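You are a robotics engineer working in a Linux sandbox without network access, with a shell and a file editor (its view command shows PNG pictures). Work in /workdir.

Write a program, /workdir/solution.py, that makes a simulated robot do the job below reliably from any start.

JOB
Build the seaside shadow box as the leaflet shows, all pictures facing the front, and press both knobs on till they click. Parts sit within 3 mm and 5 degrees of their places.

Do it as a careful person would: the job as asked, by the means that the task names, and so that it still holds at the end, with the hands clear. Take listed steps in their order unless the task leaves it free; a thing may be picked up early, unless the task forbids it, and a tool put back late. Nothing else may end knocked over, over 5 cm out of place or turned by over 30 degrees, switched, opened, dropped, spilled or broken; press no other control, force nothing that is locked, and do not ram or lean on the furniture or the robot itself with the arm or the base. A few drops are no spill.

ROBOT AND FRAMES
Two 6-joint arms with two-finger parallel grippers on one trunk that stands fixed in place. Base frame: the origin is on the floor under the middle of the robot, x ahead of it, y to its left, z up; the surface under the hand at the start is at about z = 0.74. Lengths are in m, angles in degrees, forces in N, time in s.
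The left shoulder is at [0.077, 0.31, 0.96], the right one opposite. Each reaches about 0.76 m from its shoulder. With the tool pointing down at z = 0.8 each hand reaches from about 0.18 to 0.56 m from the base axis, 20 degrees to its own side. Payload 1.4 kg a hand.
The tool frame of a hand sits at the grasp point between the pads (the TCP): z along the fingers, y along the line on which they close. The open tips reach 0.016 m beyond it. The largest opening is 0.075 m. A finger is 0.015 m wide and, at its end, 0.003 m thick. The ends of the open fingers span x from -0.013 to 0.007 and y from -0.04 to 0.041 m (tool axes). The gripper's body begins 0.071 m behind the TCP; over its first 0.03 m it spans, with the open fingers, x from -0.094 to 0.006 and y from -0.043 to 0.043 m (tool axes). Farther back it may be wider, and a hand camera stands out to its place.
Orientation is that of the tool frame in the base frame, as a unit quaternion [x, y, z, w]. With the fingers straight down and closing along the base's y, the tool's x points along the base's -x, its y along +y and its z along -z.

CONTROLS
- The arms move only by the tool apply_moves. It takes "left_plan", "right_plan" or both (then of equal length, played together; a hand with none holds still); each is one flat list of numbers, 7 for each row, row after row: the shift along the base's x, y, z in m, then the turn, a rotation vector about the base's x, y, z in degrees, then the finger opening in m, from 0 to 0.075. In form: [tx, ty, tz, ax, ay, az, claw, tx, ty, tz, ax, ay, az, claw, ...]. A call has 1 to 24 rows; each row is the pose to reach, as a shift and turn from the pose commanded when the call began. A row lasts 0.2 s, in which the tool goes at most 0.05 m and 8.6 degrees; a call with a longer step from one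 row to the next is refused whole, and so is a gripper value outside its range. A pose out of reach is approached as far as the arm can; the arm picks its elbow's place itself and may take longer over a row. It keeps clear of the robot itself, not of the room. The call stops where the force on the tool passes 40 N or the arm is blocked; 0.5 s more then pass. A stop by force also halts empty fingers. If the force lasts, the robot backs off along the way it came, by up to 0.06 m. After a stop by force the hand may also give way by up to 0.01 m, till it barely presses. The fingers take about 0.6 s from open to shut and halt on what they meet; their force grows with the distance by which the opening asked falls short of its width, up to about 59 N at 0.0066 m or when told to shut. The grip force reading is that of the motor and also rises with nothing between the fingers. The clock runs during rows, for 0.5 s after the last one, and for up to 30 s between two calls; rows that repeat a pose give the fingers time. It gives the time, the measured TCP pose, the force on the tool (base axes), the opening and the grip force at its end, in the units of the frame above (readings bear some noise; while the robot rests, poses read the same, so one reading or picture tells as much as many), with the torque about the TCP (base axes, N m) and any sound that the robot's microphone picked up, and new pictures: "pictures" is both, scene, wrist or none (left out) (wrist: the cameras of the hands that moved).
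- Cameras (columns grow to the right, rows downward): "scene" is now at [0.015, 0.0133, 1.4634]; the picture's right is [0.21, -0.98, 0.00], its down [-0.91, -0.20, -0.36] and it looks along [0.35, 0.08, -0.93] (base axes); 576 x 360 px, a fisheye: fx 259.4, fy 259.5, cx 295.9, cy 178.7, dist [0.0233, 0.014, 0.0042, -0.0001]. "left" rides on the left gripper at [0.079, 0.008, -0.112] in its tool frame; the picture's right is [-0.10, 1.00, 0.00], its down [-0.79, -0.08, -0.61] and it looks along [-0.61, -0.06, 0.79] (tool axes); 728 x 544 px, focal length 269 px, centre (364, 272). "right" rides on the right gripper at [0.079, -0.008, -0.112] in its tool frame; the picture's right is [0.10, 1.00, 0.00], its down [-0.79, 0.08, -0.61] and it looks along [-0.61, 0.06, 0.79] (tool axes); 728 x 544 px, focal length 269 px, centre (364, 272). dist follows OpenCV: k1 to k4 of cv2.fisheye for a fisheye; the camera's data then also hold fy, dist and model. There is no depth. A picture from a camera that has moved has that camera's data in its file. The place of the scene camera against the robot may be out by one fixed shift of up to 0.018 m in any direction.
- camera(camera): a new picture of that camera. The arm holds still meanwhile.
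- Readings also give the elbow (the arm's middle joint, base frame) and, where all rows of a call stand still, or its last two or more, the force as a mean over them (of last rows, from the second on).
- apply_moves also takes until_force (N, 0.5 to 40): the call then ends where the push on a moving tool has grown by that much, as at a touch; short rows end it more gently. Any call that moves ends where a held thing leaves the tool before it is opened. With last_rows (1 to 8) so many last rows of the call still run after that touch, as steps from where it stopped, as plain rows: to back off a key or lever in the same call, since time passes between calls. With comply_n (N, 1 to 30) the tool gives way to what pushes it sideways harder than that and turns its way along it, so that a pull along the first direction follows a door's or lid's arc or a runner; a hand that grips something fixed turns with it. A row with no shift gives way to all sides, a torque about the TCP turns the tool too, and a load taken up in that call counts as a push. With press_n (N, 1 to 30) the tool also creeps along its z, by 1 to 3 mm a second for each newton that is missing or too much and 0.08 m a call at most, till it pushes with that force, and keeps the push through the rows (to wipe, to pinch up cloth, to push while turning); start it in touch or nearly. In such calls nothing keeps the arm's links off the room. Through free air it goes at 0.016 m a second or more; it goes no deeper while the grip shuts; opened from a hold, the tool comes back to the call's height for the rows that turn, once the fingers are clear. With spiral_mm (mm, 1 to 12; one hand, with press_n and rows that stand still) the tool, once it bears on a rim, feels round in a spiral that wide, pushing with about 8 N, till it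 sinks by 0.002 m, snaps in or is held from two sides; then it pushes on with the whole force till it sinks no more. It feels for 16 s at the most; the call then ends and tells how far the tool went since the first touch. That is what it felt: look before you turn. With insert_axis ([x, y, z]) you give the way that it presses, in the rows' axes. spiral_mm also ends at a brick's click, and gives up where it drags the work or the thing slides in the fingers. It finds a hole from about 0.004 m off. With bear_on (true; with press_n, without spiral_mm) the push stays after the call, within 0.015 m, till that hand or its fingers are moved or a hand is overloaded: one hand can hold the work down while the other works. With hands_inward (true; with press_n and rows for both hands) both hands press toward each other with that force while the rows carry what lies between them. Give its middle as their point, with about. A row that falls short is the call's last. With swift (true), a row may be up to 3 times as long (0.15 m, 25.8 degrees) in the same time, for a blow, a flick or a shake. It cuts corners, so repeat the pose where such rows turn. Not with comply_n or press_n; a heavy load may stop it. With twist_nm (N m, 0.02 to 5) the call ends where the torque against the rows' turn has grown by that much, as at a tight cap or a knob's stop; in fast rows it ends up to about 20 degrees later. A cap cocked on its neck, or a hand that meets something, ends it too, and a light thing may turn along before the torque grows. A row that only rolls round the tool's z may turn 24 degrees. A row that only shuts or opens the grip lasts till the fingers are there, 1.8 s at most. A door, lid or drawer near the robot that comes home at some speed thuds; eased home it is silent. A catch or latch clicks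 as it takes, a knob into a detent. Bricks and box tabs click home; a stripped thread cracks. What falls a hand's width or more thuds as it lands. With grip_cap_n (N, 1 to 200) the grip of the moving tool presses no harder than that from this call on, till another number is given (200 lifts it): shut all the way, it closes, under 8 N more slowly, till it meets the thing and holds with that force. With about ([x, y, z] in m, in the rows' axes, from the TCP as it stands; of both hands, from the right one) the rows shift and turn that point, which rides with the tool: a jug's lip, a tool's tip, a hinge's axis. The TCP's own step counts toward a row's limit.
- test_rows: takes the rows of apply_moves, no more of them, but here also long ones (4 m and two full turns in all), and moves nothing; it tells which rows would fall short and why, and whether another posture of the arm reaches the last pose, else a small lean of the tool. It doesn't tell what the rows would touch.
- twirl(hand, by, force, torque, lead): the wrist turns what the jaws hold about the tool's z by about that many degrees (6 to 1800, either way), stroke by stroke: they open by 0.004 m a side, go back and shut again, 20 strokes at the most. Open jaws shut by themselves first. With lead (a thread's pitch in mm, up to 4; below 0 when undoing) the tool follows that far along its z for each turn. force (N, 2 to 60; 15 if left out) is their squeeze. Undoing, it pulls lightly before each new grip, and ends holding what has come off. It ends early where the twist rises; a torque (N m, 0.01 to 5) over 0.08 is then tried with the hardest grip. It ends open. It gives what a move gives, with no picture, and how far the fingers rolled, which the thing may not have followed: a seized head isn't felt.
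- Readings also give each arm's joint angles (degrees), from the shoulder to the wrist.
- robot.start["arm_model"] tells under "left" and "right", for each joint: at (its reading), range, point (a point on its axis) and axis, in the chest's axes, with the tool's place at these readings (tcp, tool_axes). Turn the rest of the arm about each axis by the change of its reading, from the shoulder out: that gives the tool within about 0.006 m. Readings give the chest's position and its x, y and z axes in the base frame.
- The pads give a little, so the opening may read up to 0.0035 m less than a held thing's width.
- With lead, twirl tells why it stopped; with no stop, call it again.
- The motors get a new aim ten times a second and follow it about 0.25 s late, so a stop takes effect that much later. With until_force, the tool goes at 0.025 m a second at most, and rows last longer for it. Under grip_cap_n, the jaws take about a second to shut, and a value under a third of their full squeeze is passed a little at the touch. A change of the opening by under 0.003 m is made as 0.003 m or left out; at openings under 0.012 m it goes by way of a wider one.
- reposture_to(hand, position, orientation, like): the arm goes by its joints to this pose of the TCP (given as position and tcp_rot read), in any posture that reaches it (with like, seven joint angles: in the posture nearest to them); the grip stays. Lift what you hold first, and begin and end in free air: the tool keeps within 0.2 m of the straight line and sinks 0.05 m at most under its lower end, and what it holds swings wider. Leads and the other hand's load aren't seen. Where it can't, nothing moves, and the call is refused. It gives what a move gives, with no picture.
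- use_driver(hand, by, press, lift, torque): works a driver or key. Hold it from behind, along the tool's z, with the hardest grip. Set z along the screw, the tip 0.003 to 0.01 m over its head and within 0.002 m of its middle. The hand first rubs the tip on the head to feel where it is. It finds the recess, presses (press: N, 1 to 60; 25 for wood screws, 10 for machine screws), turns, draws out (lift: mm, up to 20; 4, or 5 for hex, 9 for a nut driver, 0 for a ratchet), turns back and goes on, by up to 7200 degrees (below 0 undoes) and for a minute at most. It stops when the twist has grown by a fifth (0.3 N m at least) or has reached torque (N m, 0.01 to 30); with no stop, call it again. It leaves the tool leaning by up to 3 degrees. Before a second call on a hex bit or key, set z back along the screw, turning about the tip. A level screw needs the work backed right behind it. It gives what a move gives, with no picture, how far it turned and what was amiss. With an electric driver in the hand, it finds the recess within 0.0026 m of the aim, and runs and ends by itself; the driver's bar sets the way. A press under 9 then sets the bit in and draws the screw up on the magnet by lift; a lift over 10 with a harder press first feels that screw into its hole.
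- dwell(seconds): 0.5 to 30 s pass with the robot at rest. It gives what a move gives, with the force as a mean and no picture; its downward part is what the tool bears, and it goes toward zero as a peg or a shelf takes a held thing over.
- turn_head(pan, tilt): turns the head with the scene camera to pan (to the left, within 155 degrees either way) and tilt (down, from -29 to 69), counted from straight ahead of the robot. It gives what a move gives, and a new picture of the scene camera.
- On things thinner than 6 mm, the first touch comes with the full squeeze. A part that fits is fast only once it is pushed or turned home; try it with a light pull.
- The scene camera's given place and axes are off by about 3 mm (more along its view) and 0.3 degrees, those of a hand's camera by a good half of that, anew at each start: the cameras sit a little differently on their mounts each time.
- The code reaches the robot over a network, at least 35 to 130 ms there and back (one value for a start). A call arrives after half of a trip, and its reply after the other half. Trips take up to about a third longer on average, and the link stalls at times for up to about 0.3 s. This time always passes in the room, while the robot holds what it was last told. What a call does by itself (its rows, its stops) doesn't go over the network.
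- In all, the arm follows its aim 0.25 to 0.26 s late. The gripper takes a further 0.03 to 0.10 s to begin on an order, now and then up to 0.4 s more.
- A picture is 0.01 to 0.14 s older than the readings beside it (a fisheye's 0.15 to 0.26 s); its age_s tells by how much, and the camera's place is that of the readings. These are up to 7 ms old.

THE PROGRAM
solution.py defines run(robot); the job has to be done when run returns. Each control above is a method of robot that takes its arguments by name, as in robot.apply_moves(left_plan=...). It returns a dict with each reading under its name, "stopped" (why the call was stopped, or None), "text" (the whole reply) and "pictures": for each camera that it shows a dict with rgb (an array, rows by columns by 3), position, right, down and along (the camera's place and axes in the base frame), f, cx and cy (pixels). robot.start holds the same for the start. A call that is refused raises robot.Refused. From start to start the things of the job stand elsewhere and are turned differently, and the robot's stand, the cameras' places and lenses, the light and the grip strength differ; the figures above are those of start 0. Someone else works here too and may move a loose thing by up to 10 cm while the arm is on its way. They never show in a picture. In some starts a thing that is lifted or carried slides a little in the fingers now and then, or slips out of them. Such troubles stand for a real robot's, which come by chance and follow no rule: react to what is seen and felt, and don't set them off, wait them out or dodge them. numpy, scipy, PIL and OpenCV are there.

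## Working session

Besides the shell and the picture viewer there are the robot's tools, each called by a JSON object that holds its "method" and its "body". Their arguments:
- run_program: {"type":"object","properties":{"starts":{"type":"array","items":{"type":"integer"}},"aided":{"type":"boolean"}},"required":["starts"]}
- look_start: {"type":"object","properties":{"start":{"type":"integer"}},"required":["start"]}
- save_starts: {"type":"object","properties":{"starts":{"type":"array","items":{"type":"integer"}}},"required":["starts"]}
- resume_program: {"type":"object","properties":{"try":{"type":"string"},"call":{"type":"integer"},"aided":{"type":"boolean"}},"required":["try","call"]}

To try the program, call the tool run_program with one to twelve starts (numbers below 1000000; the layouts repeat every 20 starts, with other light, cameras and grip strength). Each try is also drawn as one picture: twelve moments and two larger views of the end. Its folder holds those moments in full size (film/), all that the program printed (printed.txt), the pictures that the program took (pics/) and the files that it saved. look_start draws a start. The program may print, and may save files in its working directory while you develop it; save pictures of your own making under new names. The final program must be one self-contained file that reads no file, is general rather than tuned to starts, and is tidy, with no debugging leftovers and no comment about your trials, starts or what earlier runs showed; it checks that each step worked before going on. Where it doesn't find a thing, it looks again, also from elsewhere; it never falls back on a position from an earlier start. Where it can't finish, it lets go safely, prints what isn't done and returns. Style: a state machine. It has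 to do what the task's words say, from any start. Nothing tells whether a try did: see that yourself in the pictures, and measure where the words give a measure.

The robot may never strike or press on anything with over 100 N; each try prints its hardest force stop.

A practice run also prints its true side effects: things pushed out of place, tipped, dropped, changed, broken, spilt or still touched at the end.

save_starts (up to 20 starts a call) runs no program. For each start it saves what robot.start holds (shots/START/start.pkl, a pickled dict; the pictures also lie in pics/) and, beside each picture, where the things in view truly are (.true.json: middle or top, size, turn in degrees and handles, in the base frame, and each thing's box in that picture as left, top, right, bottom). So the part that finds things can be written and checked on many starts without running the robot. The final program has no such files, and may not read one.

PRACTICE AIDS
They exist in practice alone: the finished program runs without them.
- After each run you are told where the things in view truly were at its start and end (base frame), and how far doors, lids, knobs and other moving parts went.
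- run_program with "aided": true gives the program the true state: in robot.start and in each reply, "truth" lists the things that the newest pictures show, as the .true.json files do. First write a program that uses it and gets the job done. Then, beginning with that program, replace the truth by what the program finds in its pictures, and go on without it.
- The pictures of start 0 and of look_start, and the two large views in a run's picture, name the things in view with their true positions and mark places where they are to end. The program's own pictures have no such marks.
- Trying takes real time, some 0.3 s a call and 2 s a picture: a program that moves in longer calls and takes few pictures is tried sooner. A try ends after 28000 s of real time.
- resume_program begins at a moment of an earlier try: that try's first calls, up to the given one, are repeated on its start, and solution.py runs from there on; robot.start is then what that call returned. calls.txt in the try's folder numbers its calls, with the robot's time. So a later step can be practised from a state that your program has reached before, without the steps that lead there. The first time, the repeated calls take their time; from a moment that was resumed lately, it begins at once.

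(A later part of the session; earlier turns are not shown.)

```bash
cd /workdir; ls; ls src dev runs; wc -l src/*; cat src/00_head.py src/10_geometry.py src/15_chain.py
```

```text
dev
lib0.py
mont.py
pics
runs
shots
solution.py
src
start0
tab.py
tab.txt
v
dev:
ba.py
base.py
boxmodel.py
boxpar.pkl
cam.py
cams.pkl
camsL.pkl
camsLR.pkl
camsR.pkl
click_box.py
e1.py
e2.py
e3.py
e4.py
e5.py
f1.py
f10.py
f11.py
f12.py
f2.py
f3.py
f4.py
f5.py
f6.py
f7.py
f8.py
f9.py
fingerpar.pkl
kin.py
panelpar.pkl
parts2.py
t1.py
t2.py
t3.py
t4.py
t5.py
truth.py
util.py

runs:
002_start1
003_start0
004_start7
005_start2
006_start10
007_start0

src:
00_head.py
10_geometry.py
15_chain.py
20_render.py
30_track.py
40_parts.py
    5 src/00_head.py
   85 src/10_geometry.py
   68 src/15_chain.py
  162 src/20_render.py
  204 src/30_track.py
  254 src/40_parts.py
  778 total
"""Builds the seaside shadow box with two soft arms, guided by the hand cameras."""
import cv2
import numpy as np
from scipy.spatial.transform import Rotation

# ---------------------------------------------------------------------------
# Poses (4 x 4 matrices; lengths in m, angles in degrees unless said otherwise)
# ---------------------------------------------------------------------------
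MM = 0.001


def rotation(vector):
    """Rotation matrix of a rotation vector in radians."""
    return cv2.Rodrigues(np.asarray(vector, float))[0]


def rotation_vector(matrix):
    """Rotation vector, in radians, of a rotation matrix."""
    return Rotation.from_matrix(matrix[:3, :3]).as_rotvec()


def pose(position=(0, 0, 0), matrix=None):
    result = np.eye(4)
    result[:3, 3] = position
    if matrix is not None:
        result[:3, :3] = matrix
    return result


def shift(x=0.0, y=0.0, z=0.0):
    return pose((x, y, z))


def turn(axis, degrees):
    return pose(matrix=rotation(np.radians(degrees) * np.eye(3)["xyz".index(axis)]))


def inverse(T):
    return pose(-T[:3, :3].T @ T[:3, 3], T[:3, :3].T)


def apply(T, points):
    return np.asarray(points, float) @ T[:3, :3].T + T[:3, 3]


def nudge(step):
    """The pose of a small step: three shifts, then a rotation vector in radians."""
    return pose(step[:3], rotation(step[3:]))


def step_of(T):
    return np.r_[T[:3, 3], rotation_vector(T)]


def cross_matrix(v):
    return np.array([[0, -v[2], v[1]], [v[2], 0, -v[0]], [-v[1], v[0], 0.0]])


def adjoint(T):
    """Carries a small step from the frame T into the frame that T is given in."""
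    result = np.zeros((6, 6))
    result[:3, :3] = result[3:, 3:] = T[:3, :3]
    result[:3, 3:] = cross_matrix(T[:3, 3]) @ T[:3, :3]
    return result


def heading(T):
    return np.degrees(np.arctan2(T[1, 0], T[0, 0]))


def tilt(T):
    return np.degrees(np.arccos(np.clip(T[2, 2], -1, 1)))


def wrap(degrees, period=360):
    return (degrees + period / 2) % period - period / 2


def blend(A, B, share):
    """The pose that share of the way from A to B."""
    arc = rotation_vector(B[:3, :3] @ A[:3, :3].T)
    return pose(A[:3, 3] + share * (B[:3, 3] - A[:3, 3]), rotation(share * arc) @ A[:3, :3])


def gap(A, B):
    """Distance (m) and angle (degrees) between two poses."""
    return (np.linalg.norm(A[:3, 3] - B[:3, 3]),
            np.degrees(np.linalg.norm(rotation_vector(A[:3, :3].T @ B[:3, :3]))))


# ---------------------------------------------------------------------------
# Arm kinematics
# ---------------------------------------------------------------------------
JOINTS = [0, 1, 3, 4, 5, 6]


def spins(axis, radians):
    """Rotation matrices about one axis, one for each angle."""
    K = cross_matrix(axis)
    radians = np.asarray(radians)[..., None, None]
    return np.eye(3) + np.sin(radians) * K + (1 - np.cos(radians)) * (K @ K)


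def swing(axis, a, b):
    """The angle about the axis, in radians, that takes direction a toward direction b."""
    return np.arctan2(np.cross(a, b) @ axis, (a * b).sum(-1) - (a @ axis) * (b @ axis))


class Chain:
    """One arm: a swivel, three parallel hinges, and a wrist whose two axes meet."""

    def __init__(self, start, side):
        model, chest = start["arm_model"][side], pose(start["chest position"], np.array(start["chest axes"]).T)
        self.rest, self.limits = np.array(model["at"])[JOINTS], np.array(model["range"])[JOINTS]
        self.points = apply(chest, model["point"])[JOINTS]
        self.axes = np.array(model["axis"])[JOINTS] @ chest[:3, :3].T
        self.axes /= np.linalg.norm(self.axes, axis=1)[:, None]
        self.tool = chest @ pose(model["tcp"], Rotation.from_matrix(np.array(model["tool_axes"]).T).as_matrix())
        self.wrist = self.points[5] + self.axes[5] * ((self.points[4] - self.points[5]) @ self.axes[5])

    def forward(self, angles):
        """The tool's pose, each joint's place, and the tool's step (own frame) for a radian of each joint."""
        T, places, axes = np.eye(4), [], []
        for point, axis, angle in zip(self.points, self.axes, np.radians(angles - self.rest)):
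            places.append(apply(T, point))
            axes.append(T[:3, :3] @ axis)
            R = rotation(axis * angle)
            T = T @ pose(point - R @ point, R)
        T, places, axes = T @ self.tool, np.array(places), np.array(axes)
        return T, places, np.vstack([(np.cross(axes, T[:3, 3] - places) @ T[:3, :3]).T, (axes @ T[:3, :3]).T])

    def solve(self, poses, offsets=0.0):
        """Joint angles (less offsets) for tool poses, and the degrees to spare (below 0: out of reach)."""
        poses = np.asarray(poses)
        swivel, hinge, _, _, bend, roll = self.axes
        base, shoulder, elbow, knuckle = self.points[:4]
        wrist = poses[..., :3, :3] @ apply(inverse(self.tool), self.wrist) + poses[..., :3, 3] - base
        first = swing(swivel, self.wrist - base, wrist)
        back = spins(swivel, -first)
        rest = back @ poses[..., :3, :3] @ self.tool[:3, :3].T
        pointing = rest @ roll
        a, b = hinge @ roll, hinge @ np.cross(bend, roll)
        fifth = np.sign(b) * (np.arcsin(np.clip(pointing @ hinge, -1, 1)) - np.arcsin(a))
        pitch = swing(hinge, spins(bend, fifth) @ roll, pointing)
        sixth = swing(roll, bend, spins(bend, -fifth) @ spins(hinge, -pitch) @ rest @ bend)
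        span = (back @ wrist[..., None])[..., 0] + base - spins(hinge, pitch) @ (self.wrist - knuckle) - shoulder
        upper, fore = elbow - shoulder, knuckle - elbow
        sizes = np.linalg.norm(upper), np.linalg.norm(fore)
        cosine = ((span ** 2).sum(-1) - sizes[0] ** 2 - sizes[1] ** 2) / (2 * sizes[0] * sizes[1])
        third = np.arccos(np.clip(cosine, -1, 1)) - swing(hinge, upper, fore)
        second = swing(hinge, upper + spins(hinge, third) @ fore, span)
        angles = np.stack([first, second, third, pitch - second - third, fifth, sixth], -1)
        middle = self.limits.mean(1)
        angles = middle + wrap(self.rest + np.degrees(angles) - offsets - middle)
        spare = np.minimum(angles - self.limits[:, 0], self.limits[:, 1] - angles).min(-1)
        return angles, np.minimum(spare, (0.97 - cosine) * 100)
```

```bash
cd /workdir; cat src/20_render.py src/30_track.py
```

```text
# ---------------------------------------------------------------------------
# Meshes and a small renderer
# ---------------------------------------------------------------------------
class Mesh:
    """Convex, flat-coloured faces, and the boxes that bound them. Sizes are given in mm and kept in m."""

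    def __init__(self):
        self.faces, self.colours, self.normals, self.shades, self.solids = [], [], [], [], []

    def fill(self, corners):
        low, high = np.min(corners, 0) * MM, np.max(corners, 0) * MM
        self.solids.append((shift(*(low + high) / 2), (high - low) / 2))
        return self

    def face(self, corners, colour, outward, shade=None):
        corners = np.array(corners, float) * MM
        normal = np.cross(corners - corners.mean(0), np.roll(corners, -1, 0) - corners.mean(0)).sum(0)
        size = np.linalg.norm(normal)
        if size > 1e-12:
            self.faces.append(corners)
            self.normals.append(normal / size * (1 if normal @ outward >= 0 else -1))
            self.colours.append(colour)
            self.shades.append(np.nan if shade is None else shade)
        return self

    def loft(self, first, second, colour, ends=(True, True)):
        """The convex solid between two rings of corners. An end may have a colour of its own."""
        first, second = np.array(first, float), np.array(second, float)
        middle = (first.mean(0) + second.mean(0)) / 2
        for k in range(len(first)):
            quad = np.array([first[k - 1], first[k], second[k], second[k - 1]])
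            self.face(quad, colour, quad.mean(0) - middle)
        for ring, end in zip((first, second), ends):
            if end:
                self.face(ring, colour if end is True else end, ring.mean(0) - middle)
        return self.fill(np.vstack([first, second]))

    def block(self, xs, ys, zs, colour, top=True):
        ring = [(xs[0], ys[0]), (xs[1], ys[0]), (xs[1], ys[1]), (xs[0], ys[1])]
        return self.loft([(x, y, zs[0]) for x, y in ring], [(x, y, zs[1]) for x, y in ring], colour, (True, top))

    def drum(self, x, y, zs, radii, colour, top=True):
        rings = [[(x + u, y + v, z) for u, v in disc(0, 0, r)] for z, r in zip(zs, radii)]
        return self.loft(*rings, colour, (False, top))

    def add(self, other, T=np.eye(4)):
        self.faces += [apply(T, face) for face in other.faces]
        self.normals += [T[:3, :3] @ normal for normal in other.normals]
        self.colours += other.colours
        self.shades += other.shades
        self.solids += [(T @ middle, half) for middle, half in other.solids]
        return self

    def skin(self, spacing=0.016):
        """Points on the outsides of the bounding boxes."""
        points = []
        for middle, half in self.solids:
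            grid = np.stack(np.meshgrid(*(np.linspace(-h, h, 2 + int(2 * h / spacing)) for h in half)), -1)
            points.append(apply(middle, grid[(np.abs(grid) > half - 1e-9).sum(-1) >= 2]))
        return np.vstack(points)

    def packed(self):
        if getattr(self, "count", None) != len(self.faces):
            self.count = len(self.faces)
            self.corners = np.vstack(self.faces)
            self.starts = np.cumsum([0] + [len(face) for face in self.faces])
            self.table = np.array(self.normals), np.array(self.colours, float), np.array(self.shades)
        return self


def disc(x, y, radius, count=16):
    angles = np.arange(count) * 2 * np.pi / count
    return np.c_[x + radius * np.cos(angles), y + radius * np.sin(angles)]


class Lens:
    """A pinhole camera's focal length, centre and picture size, in pixels."""

    def __init__(self, f, cx, cy, width, height):
        self.f, self.cx, self.cy, self.width, self.height = f, cx, cy, width, height

    def project(self, points):
        points = np.atleast_2d(points)
        return points[:, :2] / np.maximum(points[:, 2:], 1e-3) * self.f + (self.cx, self.cy)

    def rays(self, pixels):
        pixels = np.atleast_2d(pixels)
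        return np.c_[(pixels - (self.cx, self.cy)) / self.f, np.ones(len(pixels))]

    def scaled(self, factor):
        return Lens(self.f * factor, (self.cx + 0.5) * factor - 0.5, (self.cy + 0.5) * factor - 0.5,
                    int(self.width * factor), int(self.height * factor))

    def cropped(self, x0, y0, x1, y1):
        return Lens(self.f, self.cx - x0, self.cy - y0, x1 - x0, y1 - y0)


def clip_near(corners, near=0.012):
    kept = []
    for a, b in zip(corners, np.roll(corners, -1, 0)):
        if a[2] >= near:
            kept.append(a)
        if (a[2] >= near) != (b[2] >= near):
            kept.append(a + (b - a) * (near - a[2]) / (b[2] - a[2]))
    return np.array(kept)


def render(items, camera, lens, fine=2):
    """Draws (mesh, pose) items from a camera pose, fine times oversampled.

    Gives the colour picture, and for each of its pixels the nearest item within it
    (-1 for the table) and that item's inverse depth.
    """
    big = lens.scaled(fine)
    nearness = np.zeros((big.height, big.width), np.float32)
    index = np.zeros(nearness.shape, np.int32)
    xs = ((np.arange(big.width) - big.cx) / big.f).astype(np.float32)
    ys = ((np.arange(big.height) - big.cy) / big.f).astype(np.float32)
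    palette, owners = [np.array([TABLE_COLOUR], float)], [-1]
    to_camera = inverse(camera)
    for number, (mesh, T) in enumerate(items):
        normals, colours, shades = mesh.packed().table
        upward = np.clip(normals @ T[2, :3], 0, 1)
        palette.append(colours * np.where(np.isnan(shades), 0.66 + 0.34 * upward, shades)[:, None])
        local = to_camera @ T
        points = apply(local, mesh.corners)
        normals = normals @ local[:3, :3].T
        firsts = mesh.starts[:-1]
        offsets = (normals * points[firsts]).sum(1)
        pixels = big.project(points)
        low, high = np.minimum.reduceat(pixels, firsts), np.maximum.reduceat(pixels, firsts)
        closest = np.minimum.reduceat(points[:, 2], firsts)
        inside = (high >= 0).all(1) & (low < (big.width, big.height)).all(1)
        ahead = np.maximum.reduceat(points[:, 2], firsts) > 0.012
        for k in np.flatnonzero((offsets < -1e-6) & ahead & (inside | (closest < 0.012))):
            span = slice(mesh.starts[k], mesh.starts[k + 1])
            outline = pixels[span] if closest[k] >= 0.012 else big.project(clip_near(points[span]))
            x0, y0 = np.maximum(np.ceil(outline.min(0)), 0).astype(int)
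            x1, y1 = np.minimum(np.floor(outline.max(0)) + 1, (big.width, big.height)).astype(int)
            if x1 <= x0 or y1 <= y0:
                continue
            following = np.concatenate([outline[1:], outline[:1]])
            rise = following[:, 1] - outline[:, 1]
            along = (np.arange(y0, y1)[:, None] - outline[:, 1]) / np.where(rise == 0, 1e-12, rise)
            crossing = outline[:, 0] + along * (following[:, 0] - outline[:, 0])
            met = (along >= 0) & (along <= 1)
            left = np.where(met, crossing, 1e9).min(1).astype(np.float32)[:, None]
            right = np.where(met, crossing, -1e9).max(1).astype(np.float32)[:, None]
            columns = np.arange(x0, x1, dtype=np.float32)
            a, b, c = (normals[k] / offsets[k]).astype(np.float32)
            here = (a * xs[x0:x1] + c) + (b * ys[y0:y1])[:, None]
            window = nearness[y0:y1, x0:x1]
            wins = (columns >= left) & (columns <= right) & (here > window)
            np.copyto(window, here, where=wins)
            np.copyto(index[y0:y1, x0:x1], len(owners) + k, where=wins)
        owners += [number] * len(offsets)
    size = (lens.width, lens.height)
    colour = cv2.resize(np.take(np.vstack(palette).astype(np.uint8), index, 0), size, interpolation=cv2.INTER_AREA)
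    middle = slice(fine // 2, None, fine)
    return colour, np.take(np.array(owners, np.int16), index[middle, middle]), nearness[middle, middle]


# ---------------------------------------------------------------------------
# Comparing a rendered view with a real picture
# ---------------------------------------------------------------------------
CHANNELS = np.array([[0.33, 0.45, 0.22], [1.5, -1.5, 0.0], [-0.6, -0.6, 1.2]], np.float32)


def features(rgb, blur=0.7):
    """Log brightness and two log colour ratios: steps in them hardly depend on the light."""
    return cv2.transform(np.log(cv2.GaussianBlur(rgb.astype(np.float32), (0, 0), blur) + 14), CHANNELS)


def gradients(image):
    return (cv2.Sobel(image, cv2.CV_32F, 1, 0, scale=0.125), cv2.Sobel(image, cv2.CV_32F, 0, 1, scale=0.125))


def sample(image, x, y):
    return cv2.remap(image, x.astype(np.float32), y.astype(np.float32), cv2.INTER_LINEAR,
                     borderMode=cv2.BORDER_REPLICATE)


class Picture:
    """A pinhole picture, with its features at full, half and quarter size."""

    def __init__(self, rgb, lens):
        self.rgb, self.lens, self.levels = rgb, lens, {}

    def level(self, shrink):
        if shrink not in self.levels:
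            lens = self.lens.scaled(1 / shrink)
            whole = self.rgb[:lens.height * shrink, :lens.width * shrink]
            small = cv2.resize(whole, (lens.width, lens.height), interpolation=cv2.INTER_AREA)
            self.levels[shrink] = lens, features(small)
        return self.levels[shrink]


def window_round(items, camera, lens, margin):
    """The part of the picture in which the items lie, or None."""
    points = np.vstack([apply(inverse(camera) @ T, mesh.packed().corners) for mesh, T in items])
    if points[:, 2].max() < 0.02:
        return None
    pixels = lens.project(points)
    x0, y0 = np.maximum(pixels.min(0) - margin, 0).astype(int)
    x1, y1 = np.minimum(pixels.max(0) + margin, (lens.width, lens.height)).astype(int)
    return (x0, y0, x1, y1) if min(x1 - x0, y1 - y0) > 8 else None


class Edges:
    """Points on the edges of a rendered view, and how well the picture matches them when shifted.

    targets are the items whose edges count, others only stand in front or behind, and
    nothing near the screens (the hand's own fingers) is used.
    """
    STEP = 0.5

    def __init__(self, picture, camera, targets, others=(), screens=(), shrink=1, reach=4, most=500):
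        lens, real = picture.level(shrink)
        self.count, self.scale = 0, shrink
        window = window_round(targets, camera, lens, 8)
        if window is None:
            return
        crop = lens.cropped(*window)
        colour, owner, nearness = render([*targets, *others, *screens], camera, crop, 2 if shrink < 4 else 3)
        drawn = features(colour)
        gx, gy = gradients(drawn)
        xx, xy, yy = (np.einsum("ijk,ijk->ij", a, b) for a, b in ((gx, gx), (gx, gy), (gy, gy)))
        strength = np.sqrt(xx + yy)
        usable = strength > 0.045
        if screens:
            hidden = (owner >= len(targets) + len(others)).astype(np.uint8)
            usable &= cv2.dilate(hidden, disc_kernel(max(2, 6 // shrink))) == 0
        usable[:4] = usable[-4:] = usable[:, :4] = usable[:, -4:] = False
        v, u = np.nonzero(usable)
        if not len(u):
            return
        angle = 0.5 * np.arctan2(2 * xy[v, u], xx[v, u] - yy[v, u])
        normal = np.c_[np.cos(angle), np.sin(angle)]
        across = np.rint(normal).astype(int)
        ridge = ((strength[v, u] >= strength[v + across[:, 1], u + across[:, 0]])
                 & (strength[v, u] > strength[v - across[:, 1], u - across[:, 0]]))
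        u, v, normal = u[ridge], v[ridge], normal[ridge]
        around = np.array([(0, 0), (1, 0), (-1, 0), (0, 1), (0, -1), (1, 1), (1, -1), (-1, 1), (-1, -1)])
        us, vs = u[:, None] + around[:, 0], v[:, None] + around[:, 1]
        pick = np.arange(len(u)), nearness[vs, us].argmax(1)
        item, near = owner[vs, us][pick], nearness[vs, us][pick]
        chosen = []
        for number in range(len(targets)):
            own = np.flatnonzero(item == number)
            chosen.append(own[np.random.default_rng(0).permutation(len(own))[:most]])
        chosen = np.concatenate(chosen)
        self.count = len(chosen)
        if not self.count:
            return
        self.item, self.normal = item[chosen], normal[chosen]
        local = np.c_[u, v][chosen].astype(float)
        self.pixel = local + window[:2]
        self.point = crop.rays(local) / near[chosen, None]
        self.focal = lens.f
        self.shifts = np.arange(-reach, reach + 0.01, self.STEP)
        self._match(drawn, local, real, reach)

    def _slopes(self, image, pixels, half):
        """The change of the features across each edge, smoothed along it."""
        steps = np.arange(-half - self.STEP, half + self.STEP + 0.01, self.STEP)
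        nx, ny = self.normal[:, :1], self.normal[:, 1:]
        values = sum(sample(image, pixels[:, :1] + nx * steps - ny * side, pixels[:, 1:] + ny * steps + nx * side)
                     for side in (-1.2, 0, 1.2)) / 3
        return (values[:, 2:] - values[:, :-2]) / (2 * self.STEP)

    def _match(self, drawn, local, real, reach, half=3.0):
        taper = np.exp(-0.5 * (np.arange(-half, half + 0.01, self.STEP) / 2.0) ** 2).astype(np.float32)
        wanted, seen = self._slopes(drawn, local, half), self._slopes(real, self.pixel, half + reach)
        windows = np.lib.stride_tricks.sliding_window_view(seen, len(taper), 1)
        product = np.einsum("nsct,ntc->ns", windows, wanted * taper[:, None])
        energy = np.lib.stride_tricks.sliding_window_view((seen ** 2).sum(2), len(taper), 1) @ taper
        self.contrast = np.sqrt((wanted ** 2).sum(2) @ taper)
        floor = (0.22 * self.contrast[:, None]) ** 2 + 0.035 ** 2
        self.score = product / (self.contrast[:, None] * np.sqrt(energy + floor))
        self.wanted = wanted * taper[:, None], wanted

    def slopes(self):
        """How far each edge point moves across its edge, in pixels, for a step in the camera's frame."""
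        x, y, z = self.point.T
        nx, ny = self.normal.T
        by_shift = self.focal * np.c_[nx / z, ny / z, -(nx * x + ny * y) / z ** 2]
        return np.c_[by_shift, np.cross(self.point, by_shift)]

    def peaks(self, expected, spread):
        """For each point, the best match near the expected shift: its shift and its score."""
        rows = np.arange(self.count)
        inner = self.score[:, 1:-1]
        summit = (inner >= self.score[:, :-2]) & (inner > self.score[:, 2:])
        merit = np.where(summit, inner - 0.15 * ((self.shifts[1:-1] - expected[:, None]) / spread) ** 2, -1e9)
        best = merit.argmax(1) + 1
        before, at, after = (self.score[rows, best + k] for k in (-1, 0, 1))
        fraction = np.clip(0.5 * (after - before) / np.maximum(2 * at - before - after, 1e-6), -1, 1)
        return self.shifts[best] + fraction * self.STEP, np.where(summit.any(1), at, 0)

    def solve(self, slopes, prior, start):
        """The step that best lays the edges on the picture, given a prior (information, mean 0).

        slopes holds each point's movement for a unit of each unknown, and start is the step
        that the rendering already contains. Gives the whole step, the information that the
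        picture adds, and each point's agreement from 0 to 1.
        """
        step = np.zeros(len(start))
        spread = max(self.shifts[-1] * 0.6, 1.0)
        share = 1 / (0.45 ** 2 * 6)
        for _ in range(9):
            expected = slopes @ step
            found, score = self.peaks(expected, spread)
            agreement = np.clip((score - 0.3) / 0.4, 0, 1) / (1 + ((found - expected) / (0.8 * spread)) ** 2) ** 2
            weighted = slopes * (agreement * share * np.minimum(self.contrast / 0.3, 1))[:, None]
            information = weighted.T @ slopes
            step = np.linalg.solve(information + prior, weighted.T @ found - prior @ start)
            spread = max(spread * 0.7, 0.9)
        agreement = np.clip((score - 0.3) / 0.3, 0, 1) * (np.abs(found - slopes @ step) < 1.2)
        return start + step, information, agreement


def disc_kernel(radius):
    return cv2.getStructuringElement(cv2.MORPH_ELLIPSE, (2 * radius + 1, 2 * radius + 1))


def direction_field(image):
    """Gradients scaled to about unit length wherever there is an edge."""
    field = np.dstack(gradients(image))
    return field / np.sqrt((field ** 2).sum(2, keepdims=True) + 0.06 ** 2)


def slide(picture, camera, targets, others, screens, reach, shrink=2):
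    """Slides a rendered view over the picture by up to reach pixels.

    Gives the best score, the shift in pixels, and the middle of the targets' edges in the
    camera's frame; or None if the targets are not in view.
    """
    lens, real = picture.level(shrink)
    window = window_round(targets, camera, lens, 3)
    if window is None:
        return None
    crop = lens.cropped(*window)
    colour, owner, nearness = render([*targets, *others], camera, crop)
    own = ((owner >= 0) & (owner < len(targets))).astype(np.uint8)
    key = "field", shrink
    if key not in picture.levels:
        field = direction_field(real)
        if screens:
            hidden = (render(screens, camera, lens, 1)[1] >= 0).astype(np.uint8)
            field[cv2.dilate(hidden, disc_kernel(max(2, 6 // shrink))) > 0] = 0
        picture.levels[key] = field
    template = direction_field(features(colour)) * cv2.dilate(own, disc_kernel(1))[..., None]
    weight = (template ** 2).sum(2)
    v, u = np.nonzero((weight > 0.3) & (own > 0))
    if len(u) < 8:
        return None
    r = int(np.ceil(reach / shrink))
    x0, y0, x1, y1 = window
    area = np.pad(picture.levels[key], ((r, r), (r, r), (0, 0)))[y0:y1 + 2 * r, x0:x1 + 2 * r]
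    scores = sum(cv2.matchTemplate(np.ascontiguousarray(area[..., k:k + 3]),
                                   np.ascontiguousarray(template[..., k:k + 3]), cv2.TM_CCORR) for k in (0, 3))
    _, best, _, place = cv2.minMaxLoc(scores / weight.sum())
    middle = crop.rays([[u.mean(), v.mean()]])[0] / nearness[v, u].mean()
    return best, (np.array(place) - r) * float(shrink), middle
```

```bash
cd /workdir; cat src/40_parts.py; cat dev/util.py; cat dev/truth.py; cat mont.py; cat dev/cam.py
```

```text
# ---------------------------------------------------------------------------
# The kit. Every part has x to the right, y to the back and z up from its foot (mm).
# ---------------------------------------------------------------------------
TABLE_Z = 0.74
BOARD_TOP, FLOOR_TOP, POST_TOP, PIN_TOP, LID_THICKNESS, SOCKET_DEPTH = 7.0, 12.0, 103.0, 118.5, 5.8, 8.6
PINS = (np.array([-80.5, -54.5]), np.array([80.5, 54.5]))

TABLE_COLOUR, SAND, SEA, BEECH = (200, 172, 130), (200, 182, 124), (72, 142, 190), (205, 172, 122)
WALNUT, WALNUT_TOP, PLYWOOD, SLATE = (128, 82, 54), (158, 110, 80), (150, 112, 80), (104, 108, 112)
WHITE, RED, YELLOW, GREEN = (235, 230, 222), (180, 42, 44), (220, 175, 45), (80, 150, 70)
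PALE_BLUE, TEAL, NAVY, CHARCOAL = (170, 205, 225), (85, 165, 165), (35, 85, 150), (62, 62, 64)


def rectangle(x0, x1, z0, z1):
    return [(x0, z0), (x1, z0), (x1, z1), (x0, z1)]


def stroke(a, b, width):
    a, b = np.array(a, float), np.array(b, float)
    side = np.array([b[1] - a[1], a[0] - b[0]]) * width / 2 / np.linalg.norm(b - a)
    return [a - side, b - side, b + side, a + side]


def plate(pieces, paint=(), edge=PLYWOOD, back=PLYWOOD):
    """A 4 mm plate from convex (outline, colour) pieces, with painted shapes on its front."""
    mesh = Mesh()
    for outline, colour in pieces:
        mesh.loft([(x, -2, z) for x, z in outline], [(x, 2, z) for x, z in outline], edge, (colour, back or colour))
    for layer, (outline, colour) in enumerate(paint):
        for side in (-1, 1)[:1 if back else 2]:
            mesh.face([(x, side * (2.02 + 0.002 * layer), z) for x, z in outline], colour, (0, side, 0))
    return mesh


def tab(length, colour=PLYWOOD, height=9.5):
    return rectangle(-length / 2, length / 2, 0, height), colour


def breakers(length, count, top, drop, colour, foam, tab_length):
    width = length / count
    arc = [(width / 2 * s, top - drop * s * s) for s in np.linspace(1, -1, 7)]
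    pieces, paint = [tab(tab_length)], []
    for middle in (np.arange(count) - (count - 1) / 2) * width:
        foot = [(middle - width / 2, 9.5), (middle + width / 2, 9.5)]
        pieces.append((foot + [(middle + x, z) for x, z in arc], foam))
        paint.append((foot + [(middle + x, z - 2.6) for x, z in arc], colour))
    return plate(pieces, paint)


def huts_mesh():
    pieces, paint = [tab(30)], []
    for x, colour in ((-20, RED), (0, YELLOW), (20, GREEN)):
        foot = [(x - 10, 9.5), (x + 10, 9.5)]
        pieces.append((foot + [(x + 10, 35.7), (x, 45), (x - 10, 35.7)], WHITE))
        paint += [(foot + [(x + 10, 33.2), (x, 42.3), (x - 10, 33.2)], colour),
                  (rectangle(x - 4.2, x + 4.2, 13.2, 32), WHITE), (disc(x, 37.8, 2.1, 8), WHITE)]
    return plate(pieces, paint)


def boat_mesh():
    return plate([tab(18, (45, 110, 160), 21.5), ([(-15, 21.5), (15, 21.5), (22, 31.5), (-22, 31.5)], RED),
                  ([(-20.5, 31.5), (21, 31.5), (11, 47), (-10.6, 47)], WALNUT),
                  ([(-10.6, 47), (11, 47), (1, 62), (-1, 62)], WALNUT)],
                 [([(-18, 32.2), (-1, 32.2), (-1, 59)], YELLOW), ([(1, 31.7), (20, 31.7), (1, 61)], WHITE),
                  ([(-18.5, 27.2), (18.5, 27.2), (19.5, 29), (-19.5, 29)], WHITE)])


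def pier_mesh():
    return plate([tab(38), (rectangle(-34, 34, 9.5, 44), (105, 165, 195)), (rectangle(-28, -2, 44, 54), WHITE),
                  ([(-30, 54), (0, 54), (-9, 61), (-21, 61)], GREEN)],
                 [(rectangle(-34, 34, 40, 44), WALNUT)]
                 + [(rectangle(x - 1.2, x + 1.2, 9.5, 40), WALNUT) for x in range(-30, 31, 10)]
                 + [(rectangle(x - 1.5, x + 1.5, 46, 52), (35, 55, 90)) for x in (-24, -18, -12, -6)])


def lighthouse_mesh():
    def band(z0, z1):
        a, b = (10.3 - (z - 25) * 4 / 45 for z in (z0, z1))
        return [(-a, z0), (a, z0), (b, z1), (-b, z1)]

    return plate([tab(22), ([(-18, 9.5), (18, 9.5), (16, 20), (11, 25), (-12, 25), (-17, 21)], (105, 95, 88)),
                  (band(25, 70), RED), (rectangle(-8.3, 8.3, 70, 73), (35, 32, 30)),
                  (rectangle(-5, 5, 73, 79.7), YELLOW), ([(-6.8, 79.7), (6.8, 79.7), (0, 87)], RED)],
                 [(band(z0, z1), WHITE) for z0, z1 in ((25, 31.7), (39.5, 46.7), (54.5, 61.7))])


def wheel_mesh():
    cabins = disc(0, 58, 23.5, 12)
    return plate([tab(26), (disc(0, 58, 29, 24), PALE_BLUE),
                  ([(-19.7, 9.5), (19.7, 9.5), (10.5, 31.5), (-10.5, 31.5)], PALE_BLUE)],
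                 [(stroke((0, 58), (x, 9.5), 2.5), (70, 82, 92)) for x in (-16, 16)]
                 + [(disc(x, z, 3.7, 10), (RED, YELLOW, (125, 75, 165))[k % 3]) for k, (x, z) in enumerate(cabins)]
                 + [(disc(0, 58, 3, 10), RED)])


def side_mesh():
    return plate([(rectangle(-50, 50, 0, 90), WHITE)],
                 [(rectangle(x, x + 8, 0, 90), TEAL) for x in range(-44, 44, 16)], WHITE, None)


def sky_mesh():
    return plate([(rectangle(-76, 76, 0, 90), (125, 180, 230))],
                 [(rectangle(-76, 76, 0, 30.5), (50, 115, 170)), (disc(15, 73, 9), (245, 210, 70))], BEECH, BEECH)


def pane_mesh():
    """Only the pane's white border is drawn; its middle is clear."""
    border = (rectangle(-76, -66, 0, 90), rectangle(66, 76, 0, 90), rectangle(-66, 66, 83, 90),
              rectangle(-66, 66, 0, 7))
    return plate([(outline, WHITE) for outline in border], (), (150, 158, 158), (175, 178, 176))


def add_socket(mesh, x, y, z, length, height, colour, floor, slot=4.7, wall=3.0, lead=1.0):
    def ring(grow, level):
        a, b = (length + slot - 4) / 2 + grow, slot / 2 + grow
        return np.array([(u, v, level) for u, v in rectangle(x - a, x + a, y - b, y + b)])

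    rings = [ring(wall, z), ring(wall, z + height), ring(lead, z + height), ring(0, z + height - 1.5 * lead),
             ring(0, z + 0.05)]
    up = np.array([0, 0, 1])
    for k, outward in enumerate(np.array([(-1, 0, 0), (0, -1, 0), (1, 0, 0), (0, 1, 0)])):
        for a, b, facing, shade in zip(rings, rings[1:], (outward, up, up, -outward), (0.6, 1, 0.92, 0.42)):
            mesh.face([a[k - 1], a[k], b[k], b[k - 1]], colour, facing, shade)
    mesh.face(rings[-1], floor, up, 0.7).fill(np.vstack(rings))


def post_mesh():
    """A corner post with its two grooves; its outer corner is at the origin."""
    mesh, neck = Mesh(), POST_TOP - 1.5
    pillars = ((-11.6, 0, -11.6, 0, (1, 0, 1, 0)), (-16, -7.9, -16, -7.9, (0, 1, 0, 1)),
               (-16, -11.6, -3.3, 0, (0, 0, 1, 0)), (-3.3, 0, -16, -11.6, (1, 0, 0, 0)))
    for x0, x1, y0, y1, grooved in pillars:
        low = rectangle(x0, x1, y0, y1)
        high = rectangle(*(np.array([x0, x1, y0, y1]) + 1.2 * np.array(grooved) * (1, -1, 1, -1)))
        for k, (outward, side) in enumerate((((-1, 0, 0), 0), ((0, -1, 0), 2), ((1, 0, 0), 1), ((0, 1, 0), 3))):
            a, b = low[k - 1], low[k]
            mesh.face([(*a, FLOOR_TOP), (*b, FLOOR_TOP), (*b, neck), (*a, neck)], WALNUT, outward,
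                      0.25 if grooved[side] else None)
            mesh.face([(*a, neck), (*b, neck), (*high[k], POST_TOP), (*high[k - 1], POST_TOP)], WALNUT, outward)
        mesh.face([(*corner, POST_TOP) for corner in high], WALNUT_TOP, (0, 0, 1))
    return mesh.fill([(-16, -16, FLOOR_TOP), (0, 0, POST_TOP)])


# For each cutout: its mesh, the length of its tab, its holder on the board, its socket in the box,
# the height to which the fingertips reach down, and how far off its middle they may pinch.
CUTOUTS = {
    "surf": (breakers(128, 7, 25, 4.5, (165, 205, 200), WHITE, 60), 60, (-62, -105), (0, -36), 12, 36),
    "beach huts": (huts_mesh(), 30, (85, -105), (-36, -17), 24, 12),
    "boat": (boat_mesh(), 18, (85, -50), (38, -17), 34, 0),
    "wave": (breakers(132, 6, 36, 4.5, NAVY, (130, 170, 215), 76), 76, (-62, -50), (0, 1), 19, 36),
    "pier": (pier_mesh(), 38, (-75, 10), (-32, 19), 34, 12),
    "lighthouse": (lighthouse_mesh(), 22, (95, 10), (48, 21), 58, 0),
    "big wheel": (wheel_mesh(), 26, (15, 10), (4, 37), 64, 0),
}
SIDE_HOLDERS, SKY_HOLDER, PANE_HOLDER, RAILS = ((66, 85), (-66, 85)), (-30, 115), (-30, 60), (-108, 48)
HOLDER_DEPTH = 12.0


def box_mesh():
    mesh, post = Mesh().block((-88, 88), (-62, 62), (0, FLOOR_TOP), WALNUT, SAND), post_mesh()
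    mesh.face([(x, -62.1, z) for x, z in rectangle(-28, 28, 1, 11)], (190, 145, 50), (0, -1, 0))
    for x, y in rectangle(-1, 1, -1, 1):
        mesh.add(post, pose((88 * x * MM, 62 * y * MM, 0), np.diag([x, y, 1.0])))
    for x, y in PINS:
        mesh.drum(x, y, (POST_TOP, PIN_TOP - 2), (3, 3), BEECH, False).drum(x, y, (PIN_TOP - 2, PIN_TOP), (3, 1.8), BEECH)
    for name, (_, length, _, (x, y), _, _) in CUTOUTS.items():
        add_socket(mesh, x, y, FLOOR_TOP, length, SOCKET_DEPTH,
                   (205, 185, 130) if name in ("surf", "beach huts") else SEA, (120, 105, 80))
    return mesh


def board_mesh(holders, rails=()):
    mesh = Mesh().block((-140, 140), (-140, 140), (0, BOARD_TOP), CHARCOAL, SLATE)
    for (x, y), length, depth in holders:
        add_socket(mesh, x, y, BOARD_TOP, length, depth, BEECH, CHARCOAL)
    for x in rails:
        mesh.block((x - 4, x + 4), (-100, -20), (BOARD_TOP, 15.5), BEECH)
    return mesh


def lid_mesh():
    mesh, top = Mesh(), LID_THICKNESS
    for s in (-1, 1):
        mesh.block((-88, 88), (44 * s, 62 * s), (0, top), WALNUT, WALNUT_TOP)
        mesh.block((68 * s, 88 * s), (-44, 44), (0, top), WALNUT, WALNUT_TOP)
        mesh.block((70 * s, 83.3 * s), (-7, 7), (top, 17), WALNUT)
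    for x, y in PINS:
        mesh.face([(*corner, top + 0.05) for corner in disc(x, y, 3.5)], (50, 34, 24), (0, 0, 1))
    return mesh.block((-83, 83), (-7, 7), (17, 27.3), WALNUT, WALNUT_TOP)


def knob_mesh():
    return Mesh().drum(0, 0, (0, 14.3), (9.1, 9.1), RED, False).drum(0, 0, (14.3, 17), (9.1, 6.6), (195, 52, 54))


def leaflet_mesh():
    """The leaflet on its easel, with its title and pictures as plain patches."""
    patches = [(rectangle(-182, -20, 272, 284), (130, 128, 126)), (rectangle(-143, -58, 18, 80), (140, 112, 95)),
               (rectangle(52, 148, 14, 80), (155, 118, 70))]
    patches += [(rectangle(x - 29, x + 29, z, z + 46), (178, 170, 160)) for x in (-150, -50, 50, 150) for z in (102, 186)]
    sheet = plate([(rectangle(-210, 210, 0, 297), WHITE)], patches, WHITE, WHITE)
    return Mesh().add(sheet, turn("x", -30) @ shift(y=2 * MM)).block((-210, 210), (6, 185), (0, 4), WHITE)


# ---------------------------------------------------------------------------
# The hand, in the tool frame (mm)
# ---------------------------------------------------------------------------
FINGER_TIP = 16 * MM
# Up the finger: height, far edge, thickness.
FINGER_PROFILE = np.array([(15.7, -3.8, 2.8), (9.2, -12, 3.9), (-0.8, -21.6, 5.5), (-12.8, -30.8, 7.9),
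                           (-25.8, -43.8, 13.3), (-38.8, -53, 18.6), (-50.8, -64, 23.5), (-61, -82, 26)])
MIRROR = pose(matrix=np.diag([1.0, -1.0, 1.0]))
DOWN = pose(matrix=np.diag([-1.0, 1.0, -1.0]))


def finger_rings(heights):
    rings = []
    for z in heights:
        far, thick = (np.interp(-z, -FINGER_PROFILE[:, 0], FINGER_PROFILE[:, k]) for k in (1, 2))
        inner = (15.7 - z) * 0.038
        rings.append([(far, inner, z), (6.6, inner, z), (6.6, thick, z), (far, 0.2 * inner + 0.8 * thick, z)])
    return np.array(rings)


def finger_mesh():
    mesh, rings = Mesh(), finger_rings(FINGER_PROFILE[:, 0])
    for lower, upper in zip(rings, rings[1:]):
        mesh.loft(lower, upper, (50, 50, 52))
    mesh.shades = [1.0] * len(mesh.shades)
    return mesh


FINGER = finger_mesh()
CARRIAGE = Mesh().block((-94, 8), (-28, 29), (-72, -53), CHARCOAL)
PALM = (Mesh().block((-94, 7), (-50, 50), (-100, -62), CHARCOAL).drum(-44, 0, (-200, -100), (34, 34), CHARCOAL)
        .block((69, 89), (-16, 16), (-140, -124), CHARCOAL))


def hand_items(T, width):
    jaws = T @ shift(y=width / 2), T @ MIRROR @ shift(y=width / 2)
    return [(mesh, jaw) for mesh in (FINGER, CARRIAGE) for jaw in jaws] + [(PALM, T)]


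def hand_probes(width):
    """Balls (x, y, z, radius in m) that outline the hand with its camera."""
    rings = finger_rings(np.arange(15.7, -62, -7.0))
    outer = np.vstack([rings[:, 2] + share * (rings[:, 3] - rings[:, 2]) for share in (0, 0.33, 0.67, 1)])
    outer[:, 1] += width / 2 / MM
    fingers = np.c_[np.vstack([outer, outer * (1, -1, 1)]), np.zeros(2 * len(outer))]
    body = [(x, y, -78, 12) for x in np.linspace(-82, -5, 6) for y in np.linspace(-36, 36, 5)]
    wrist = [(-44, 0, -115, 40), (-44, 0, -165, 45), (20, 0, -122, 8), (45, 0, -120, 8), (82, 0, -117, 22)]
    return np.vstack([fingers, body, wrist]) * MM


import sys,pickle,time,glob,os
sys.path.insert(0,'/workdir');sys.path.insert(0,'/workdir/dev')
for f in ['src/00_head.py','src/10_geometry.py','src/15_chain.py','src/20_render.py','src/30_track.py','dev/boxmodel.py','src/40_parts.py','dev/parts2.py']: exec(compile(open('/workdir/'+f).read(),f,'exec'))
from mont import mont,zoom
np.set_printoptions(precision=2,suppress=True,linewidth=200)
def campose(c): return pose(c['position'],Rotation.from_matrix(np.array([c['right'],c['down'],c['along']]).T).as_matrix())
def toolpose(r,s): return pose(r[s+'_position'],Rotation.from_quat(r[s+'_tcp_rot']).as_matrix())
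def pic(c): return Picture(c['rgb'],Lens(c['f'],c['cx']-0.5,c['cy']-0.5,728,544))
def aim(camera,middle,px,f):
    a=middle/middle[2];b=a+np.r_[px/f,0];a/=np.linalg.norm(a);b/=np.linalg.norm(b)
    return camera@pose(matrix=rotation(np.cross(b,a)))
def fitcam(P,cam,mount,targets,others,w,coarse=True,sig=(0.02,0.1),log=False):
    scr=lambda cam:hand_items(cam@inverse(mount),w)
    if coarse:
        best=None
        for a in(-6,-3,0,3,6):
            c=cam@turn('z',a);r=slide(P,c,targets,others,scr(c),50)
            if r and(best is None or r[0]>best[0]):best=(r[0],aim(c,r[2],r[1],P.lens.f))
        if best is None:return None
        cam=best[1]
    prior=np.diag([sig[0]**-2]*3+[sig[1]**-2]*3);x=np.zeros(6);c0=cam
    for shrink,reach in (((4,4),(2,4)) if coarse else ())+((2,3),(1,3),(1,2)):
        E=Edges(P,cam,targets,others,scr(cam),shrink,reach)
        if E.count<10:return None
        x,H,ag=E.solve(-E.slopes(),prior,x);cam=c0@nudge(x)
        if log:print('  ',shrink,E.count,ag.mean().round(2),x[:3]*1000,np.degrees(x[3:]))
    return cam,H,ag,E
def overlay(P,cam,items,s=1):
    lens=P.lens.scaled(s);col,own,near=render(items,cam,lens,2)
    im=cv2.resize(P.rgb,(lens.width,lens.height),interpolation=cv2.INTER_CUBIC)
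    e=cv2.Canny(col,30,60)>0;im[e]=(im[e]*0.35+np.array([0,255,0])*0.65).astype(np.uint8);return im
import json,numpy as np
def truth(s):
    th={}
    for c in ('scene','right','left'):
        for t in json.load(open(f'/workdir/shots/{s}/pics/000_{c}.true.json'))['things']:
            th[(t['name'],tuple(t['centre']))]=t
    return [t for k,t in sorted(th.items())]
import pickle,cv2,numpy as np,sys
def pics(path):
    o=pickle.load(open(path,'rb'))
    return [c for r in o for c in r['pictures'].values()]
def mont(ims,nc=2,out='v/a.png',sc=1,labels=None):
    ims=[np.ascontiguousarray(i) for i in ims]
    if sc!=1: ims=[cv2.resize(i,None,fx=sc,fy=sc,interpolation=cv2.INTER_CUBIC if sc>1 else cv2.INTER_AREA) for i in ims]
    h=max(i.shape[0] for i in ims);w=max(i.shape[1] for i in ims)
    g=np.zeros((h*((len(ims)+nc-1)//nc),w*nc,3),np.uint8)
    for k,i in enumerate(ims):
        if i.ndim==2:i=np.dstack([i]*3)
        g[k//nc*h:k//nc*h+i.shape[0],k%nc*w:k%nc*w+i.shape[1]]=i
        if labels is not None: cv2.putText(g,str(labels[k]),(k%nc*w+4,k//nc*h+16),0,0.55,(255,255,0),2)
    cv2.imwrite(out,g[...,::-1])
if __name__=='__main__':
    P=pics(sys.argv[1]);idx=[int(a) for a in sys.argv[2].split(',')];print(len(P))
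    mont([P[i]['rgb'][::-1,::-1][170:] for i in idx],labels=idx)
def zoom(im,x0,y0,x1,y1,s,gamma=1,grid=10):
    z=cv2.resize(im[y0:y1,x0:x1],None,fx=s,fy=s,interpolation=cv2.INTER_CUBIC)
    z=np.ascontiguousarray((255*(z/255.)**gamma).astype(np.uint8))
    if grid:
        for x in range(-(-x0//grid)*grid,x1,grid):
            X=int((x-x0+.5)*s);cv2.line(z,(X,0),(X,6),(255,255,0),1)
            if x%(2*grid)==0:cv2.putText(z,str(x),(X-12,18),0,0.38,(255,255,0),1)
        for y in range(-(-y0//grid)*grid,y1,grid):
            Y=int((y-y0+.5)*s);cv2.line(z,(0,Y),(6,Y),(255,255,0),1)
            if y%(2*grid)==0:cv2.putText(z,str(y),(8,Y+4),0,0.38,(255,255,0),1)
    return z
def rays(c,uv):
    uv=np.atleast_2d(np.array(uv,float))
    x=(uv[:,0]-c['cx'])/c['f'];y=(uv[:,1]-c['cy'])/c.get('fy',c['f'])
    if c.get('model')=='fisheye':
        td=np.hypot(x,y)+1e-12;t=td.copy();k=c['dist']
        for _ in range(8): t=td/(1+k[0]*t**2+k[1]*t**4+k[2]*t**6+k[3]*t**8)
        d=np.c_[x/td*np.sin(t),y/td*np.sin(t),np.cos(t)]
    else: d=np.c_[x,y,np.ones_like(x)]
    return d@np.array([c['right'],c['down'],c['along']])
def onz(c,uv,z):
    d=rays(c,uv);return c['position']+d*((z-c['position'][2])/d[:,2])[:,None]
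def proj(c,P):
    Q=(np.atleast_2d(P)-c['position'])@np.array([c['right'],c['down'],c['along']]).T
    if c.get('model')=='fisheye':
        r=np.hypot(Q[:,0],Q[:,1])+1e-12;t=np.arctan2(r,Q[:,2]);k=c['dist']
        s=t*(1+k[0]*t**2+k[1]*t**4+k[2]*t**6+k[3]*t**8)/r
    else: s=1/Q[:,2]
    return np.c_[c['cx']+c['f']*Q[:,0]*s,c['cy']+c.get('fy',c['f'])*Q[:,1]*s]
```

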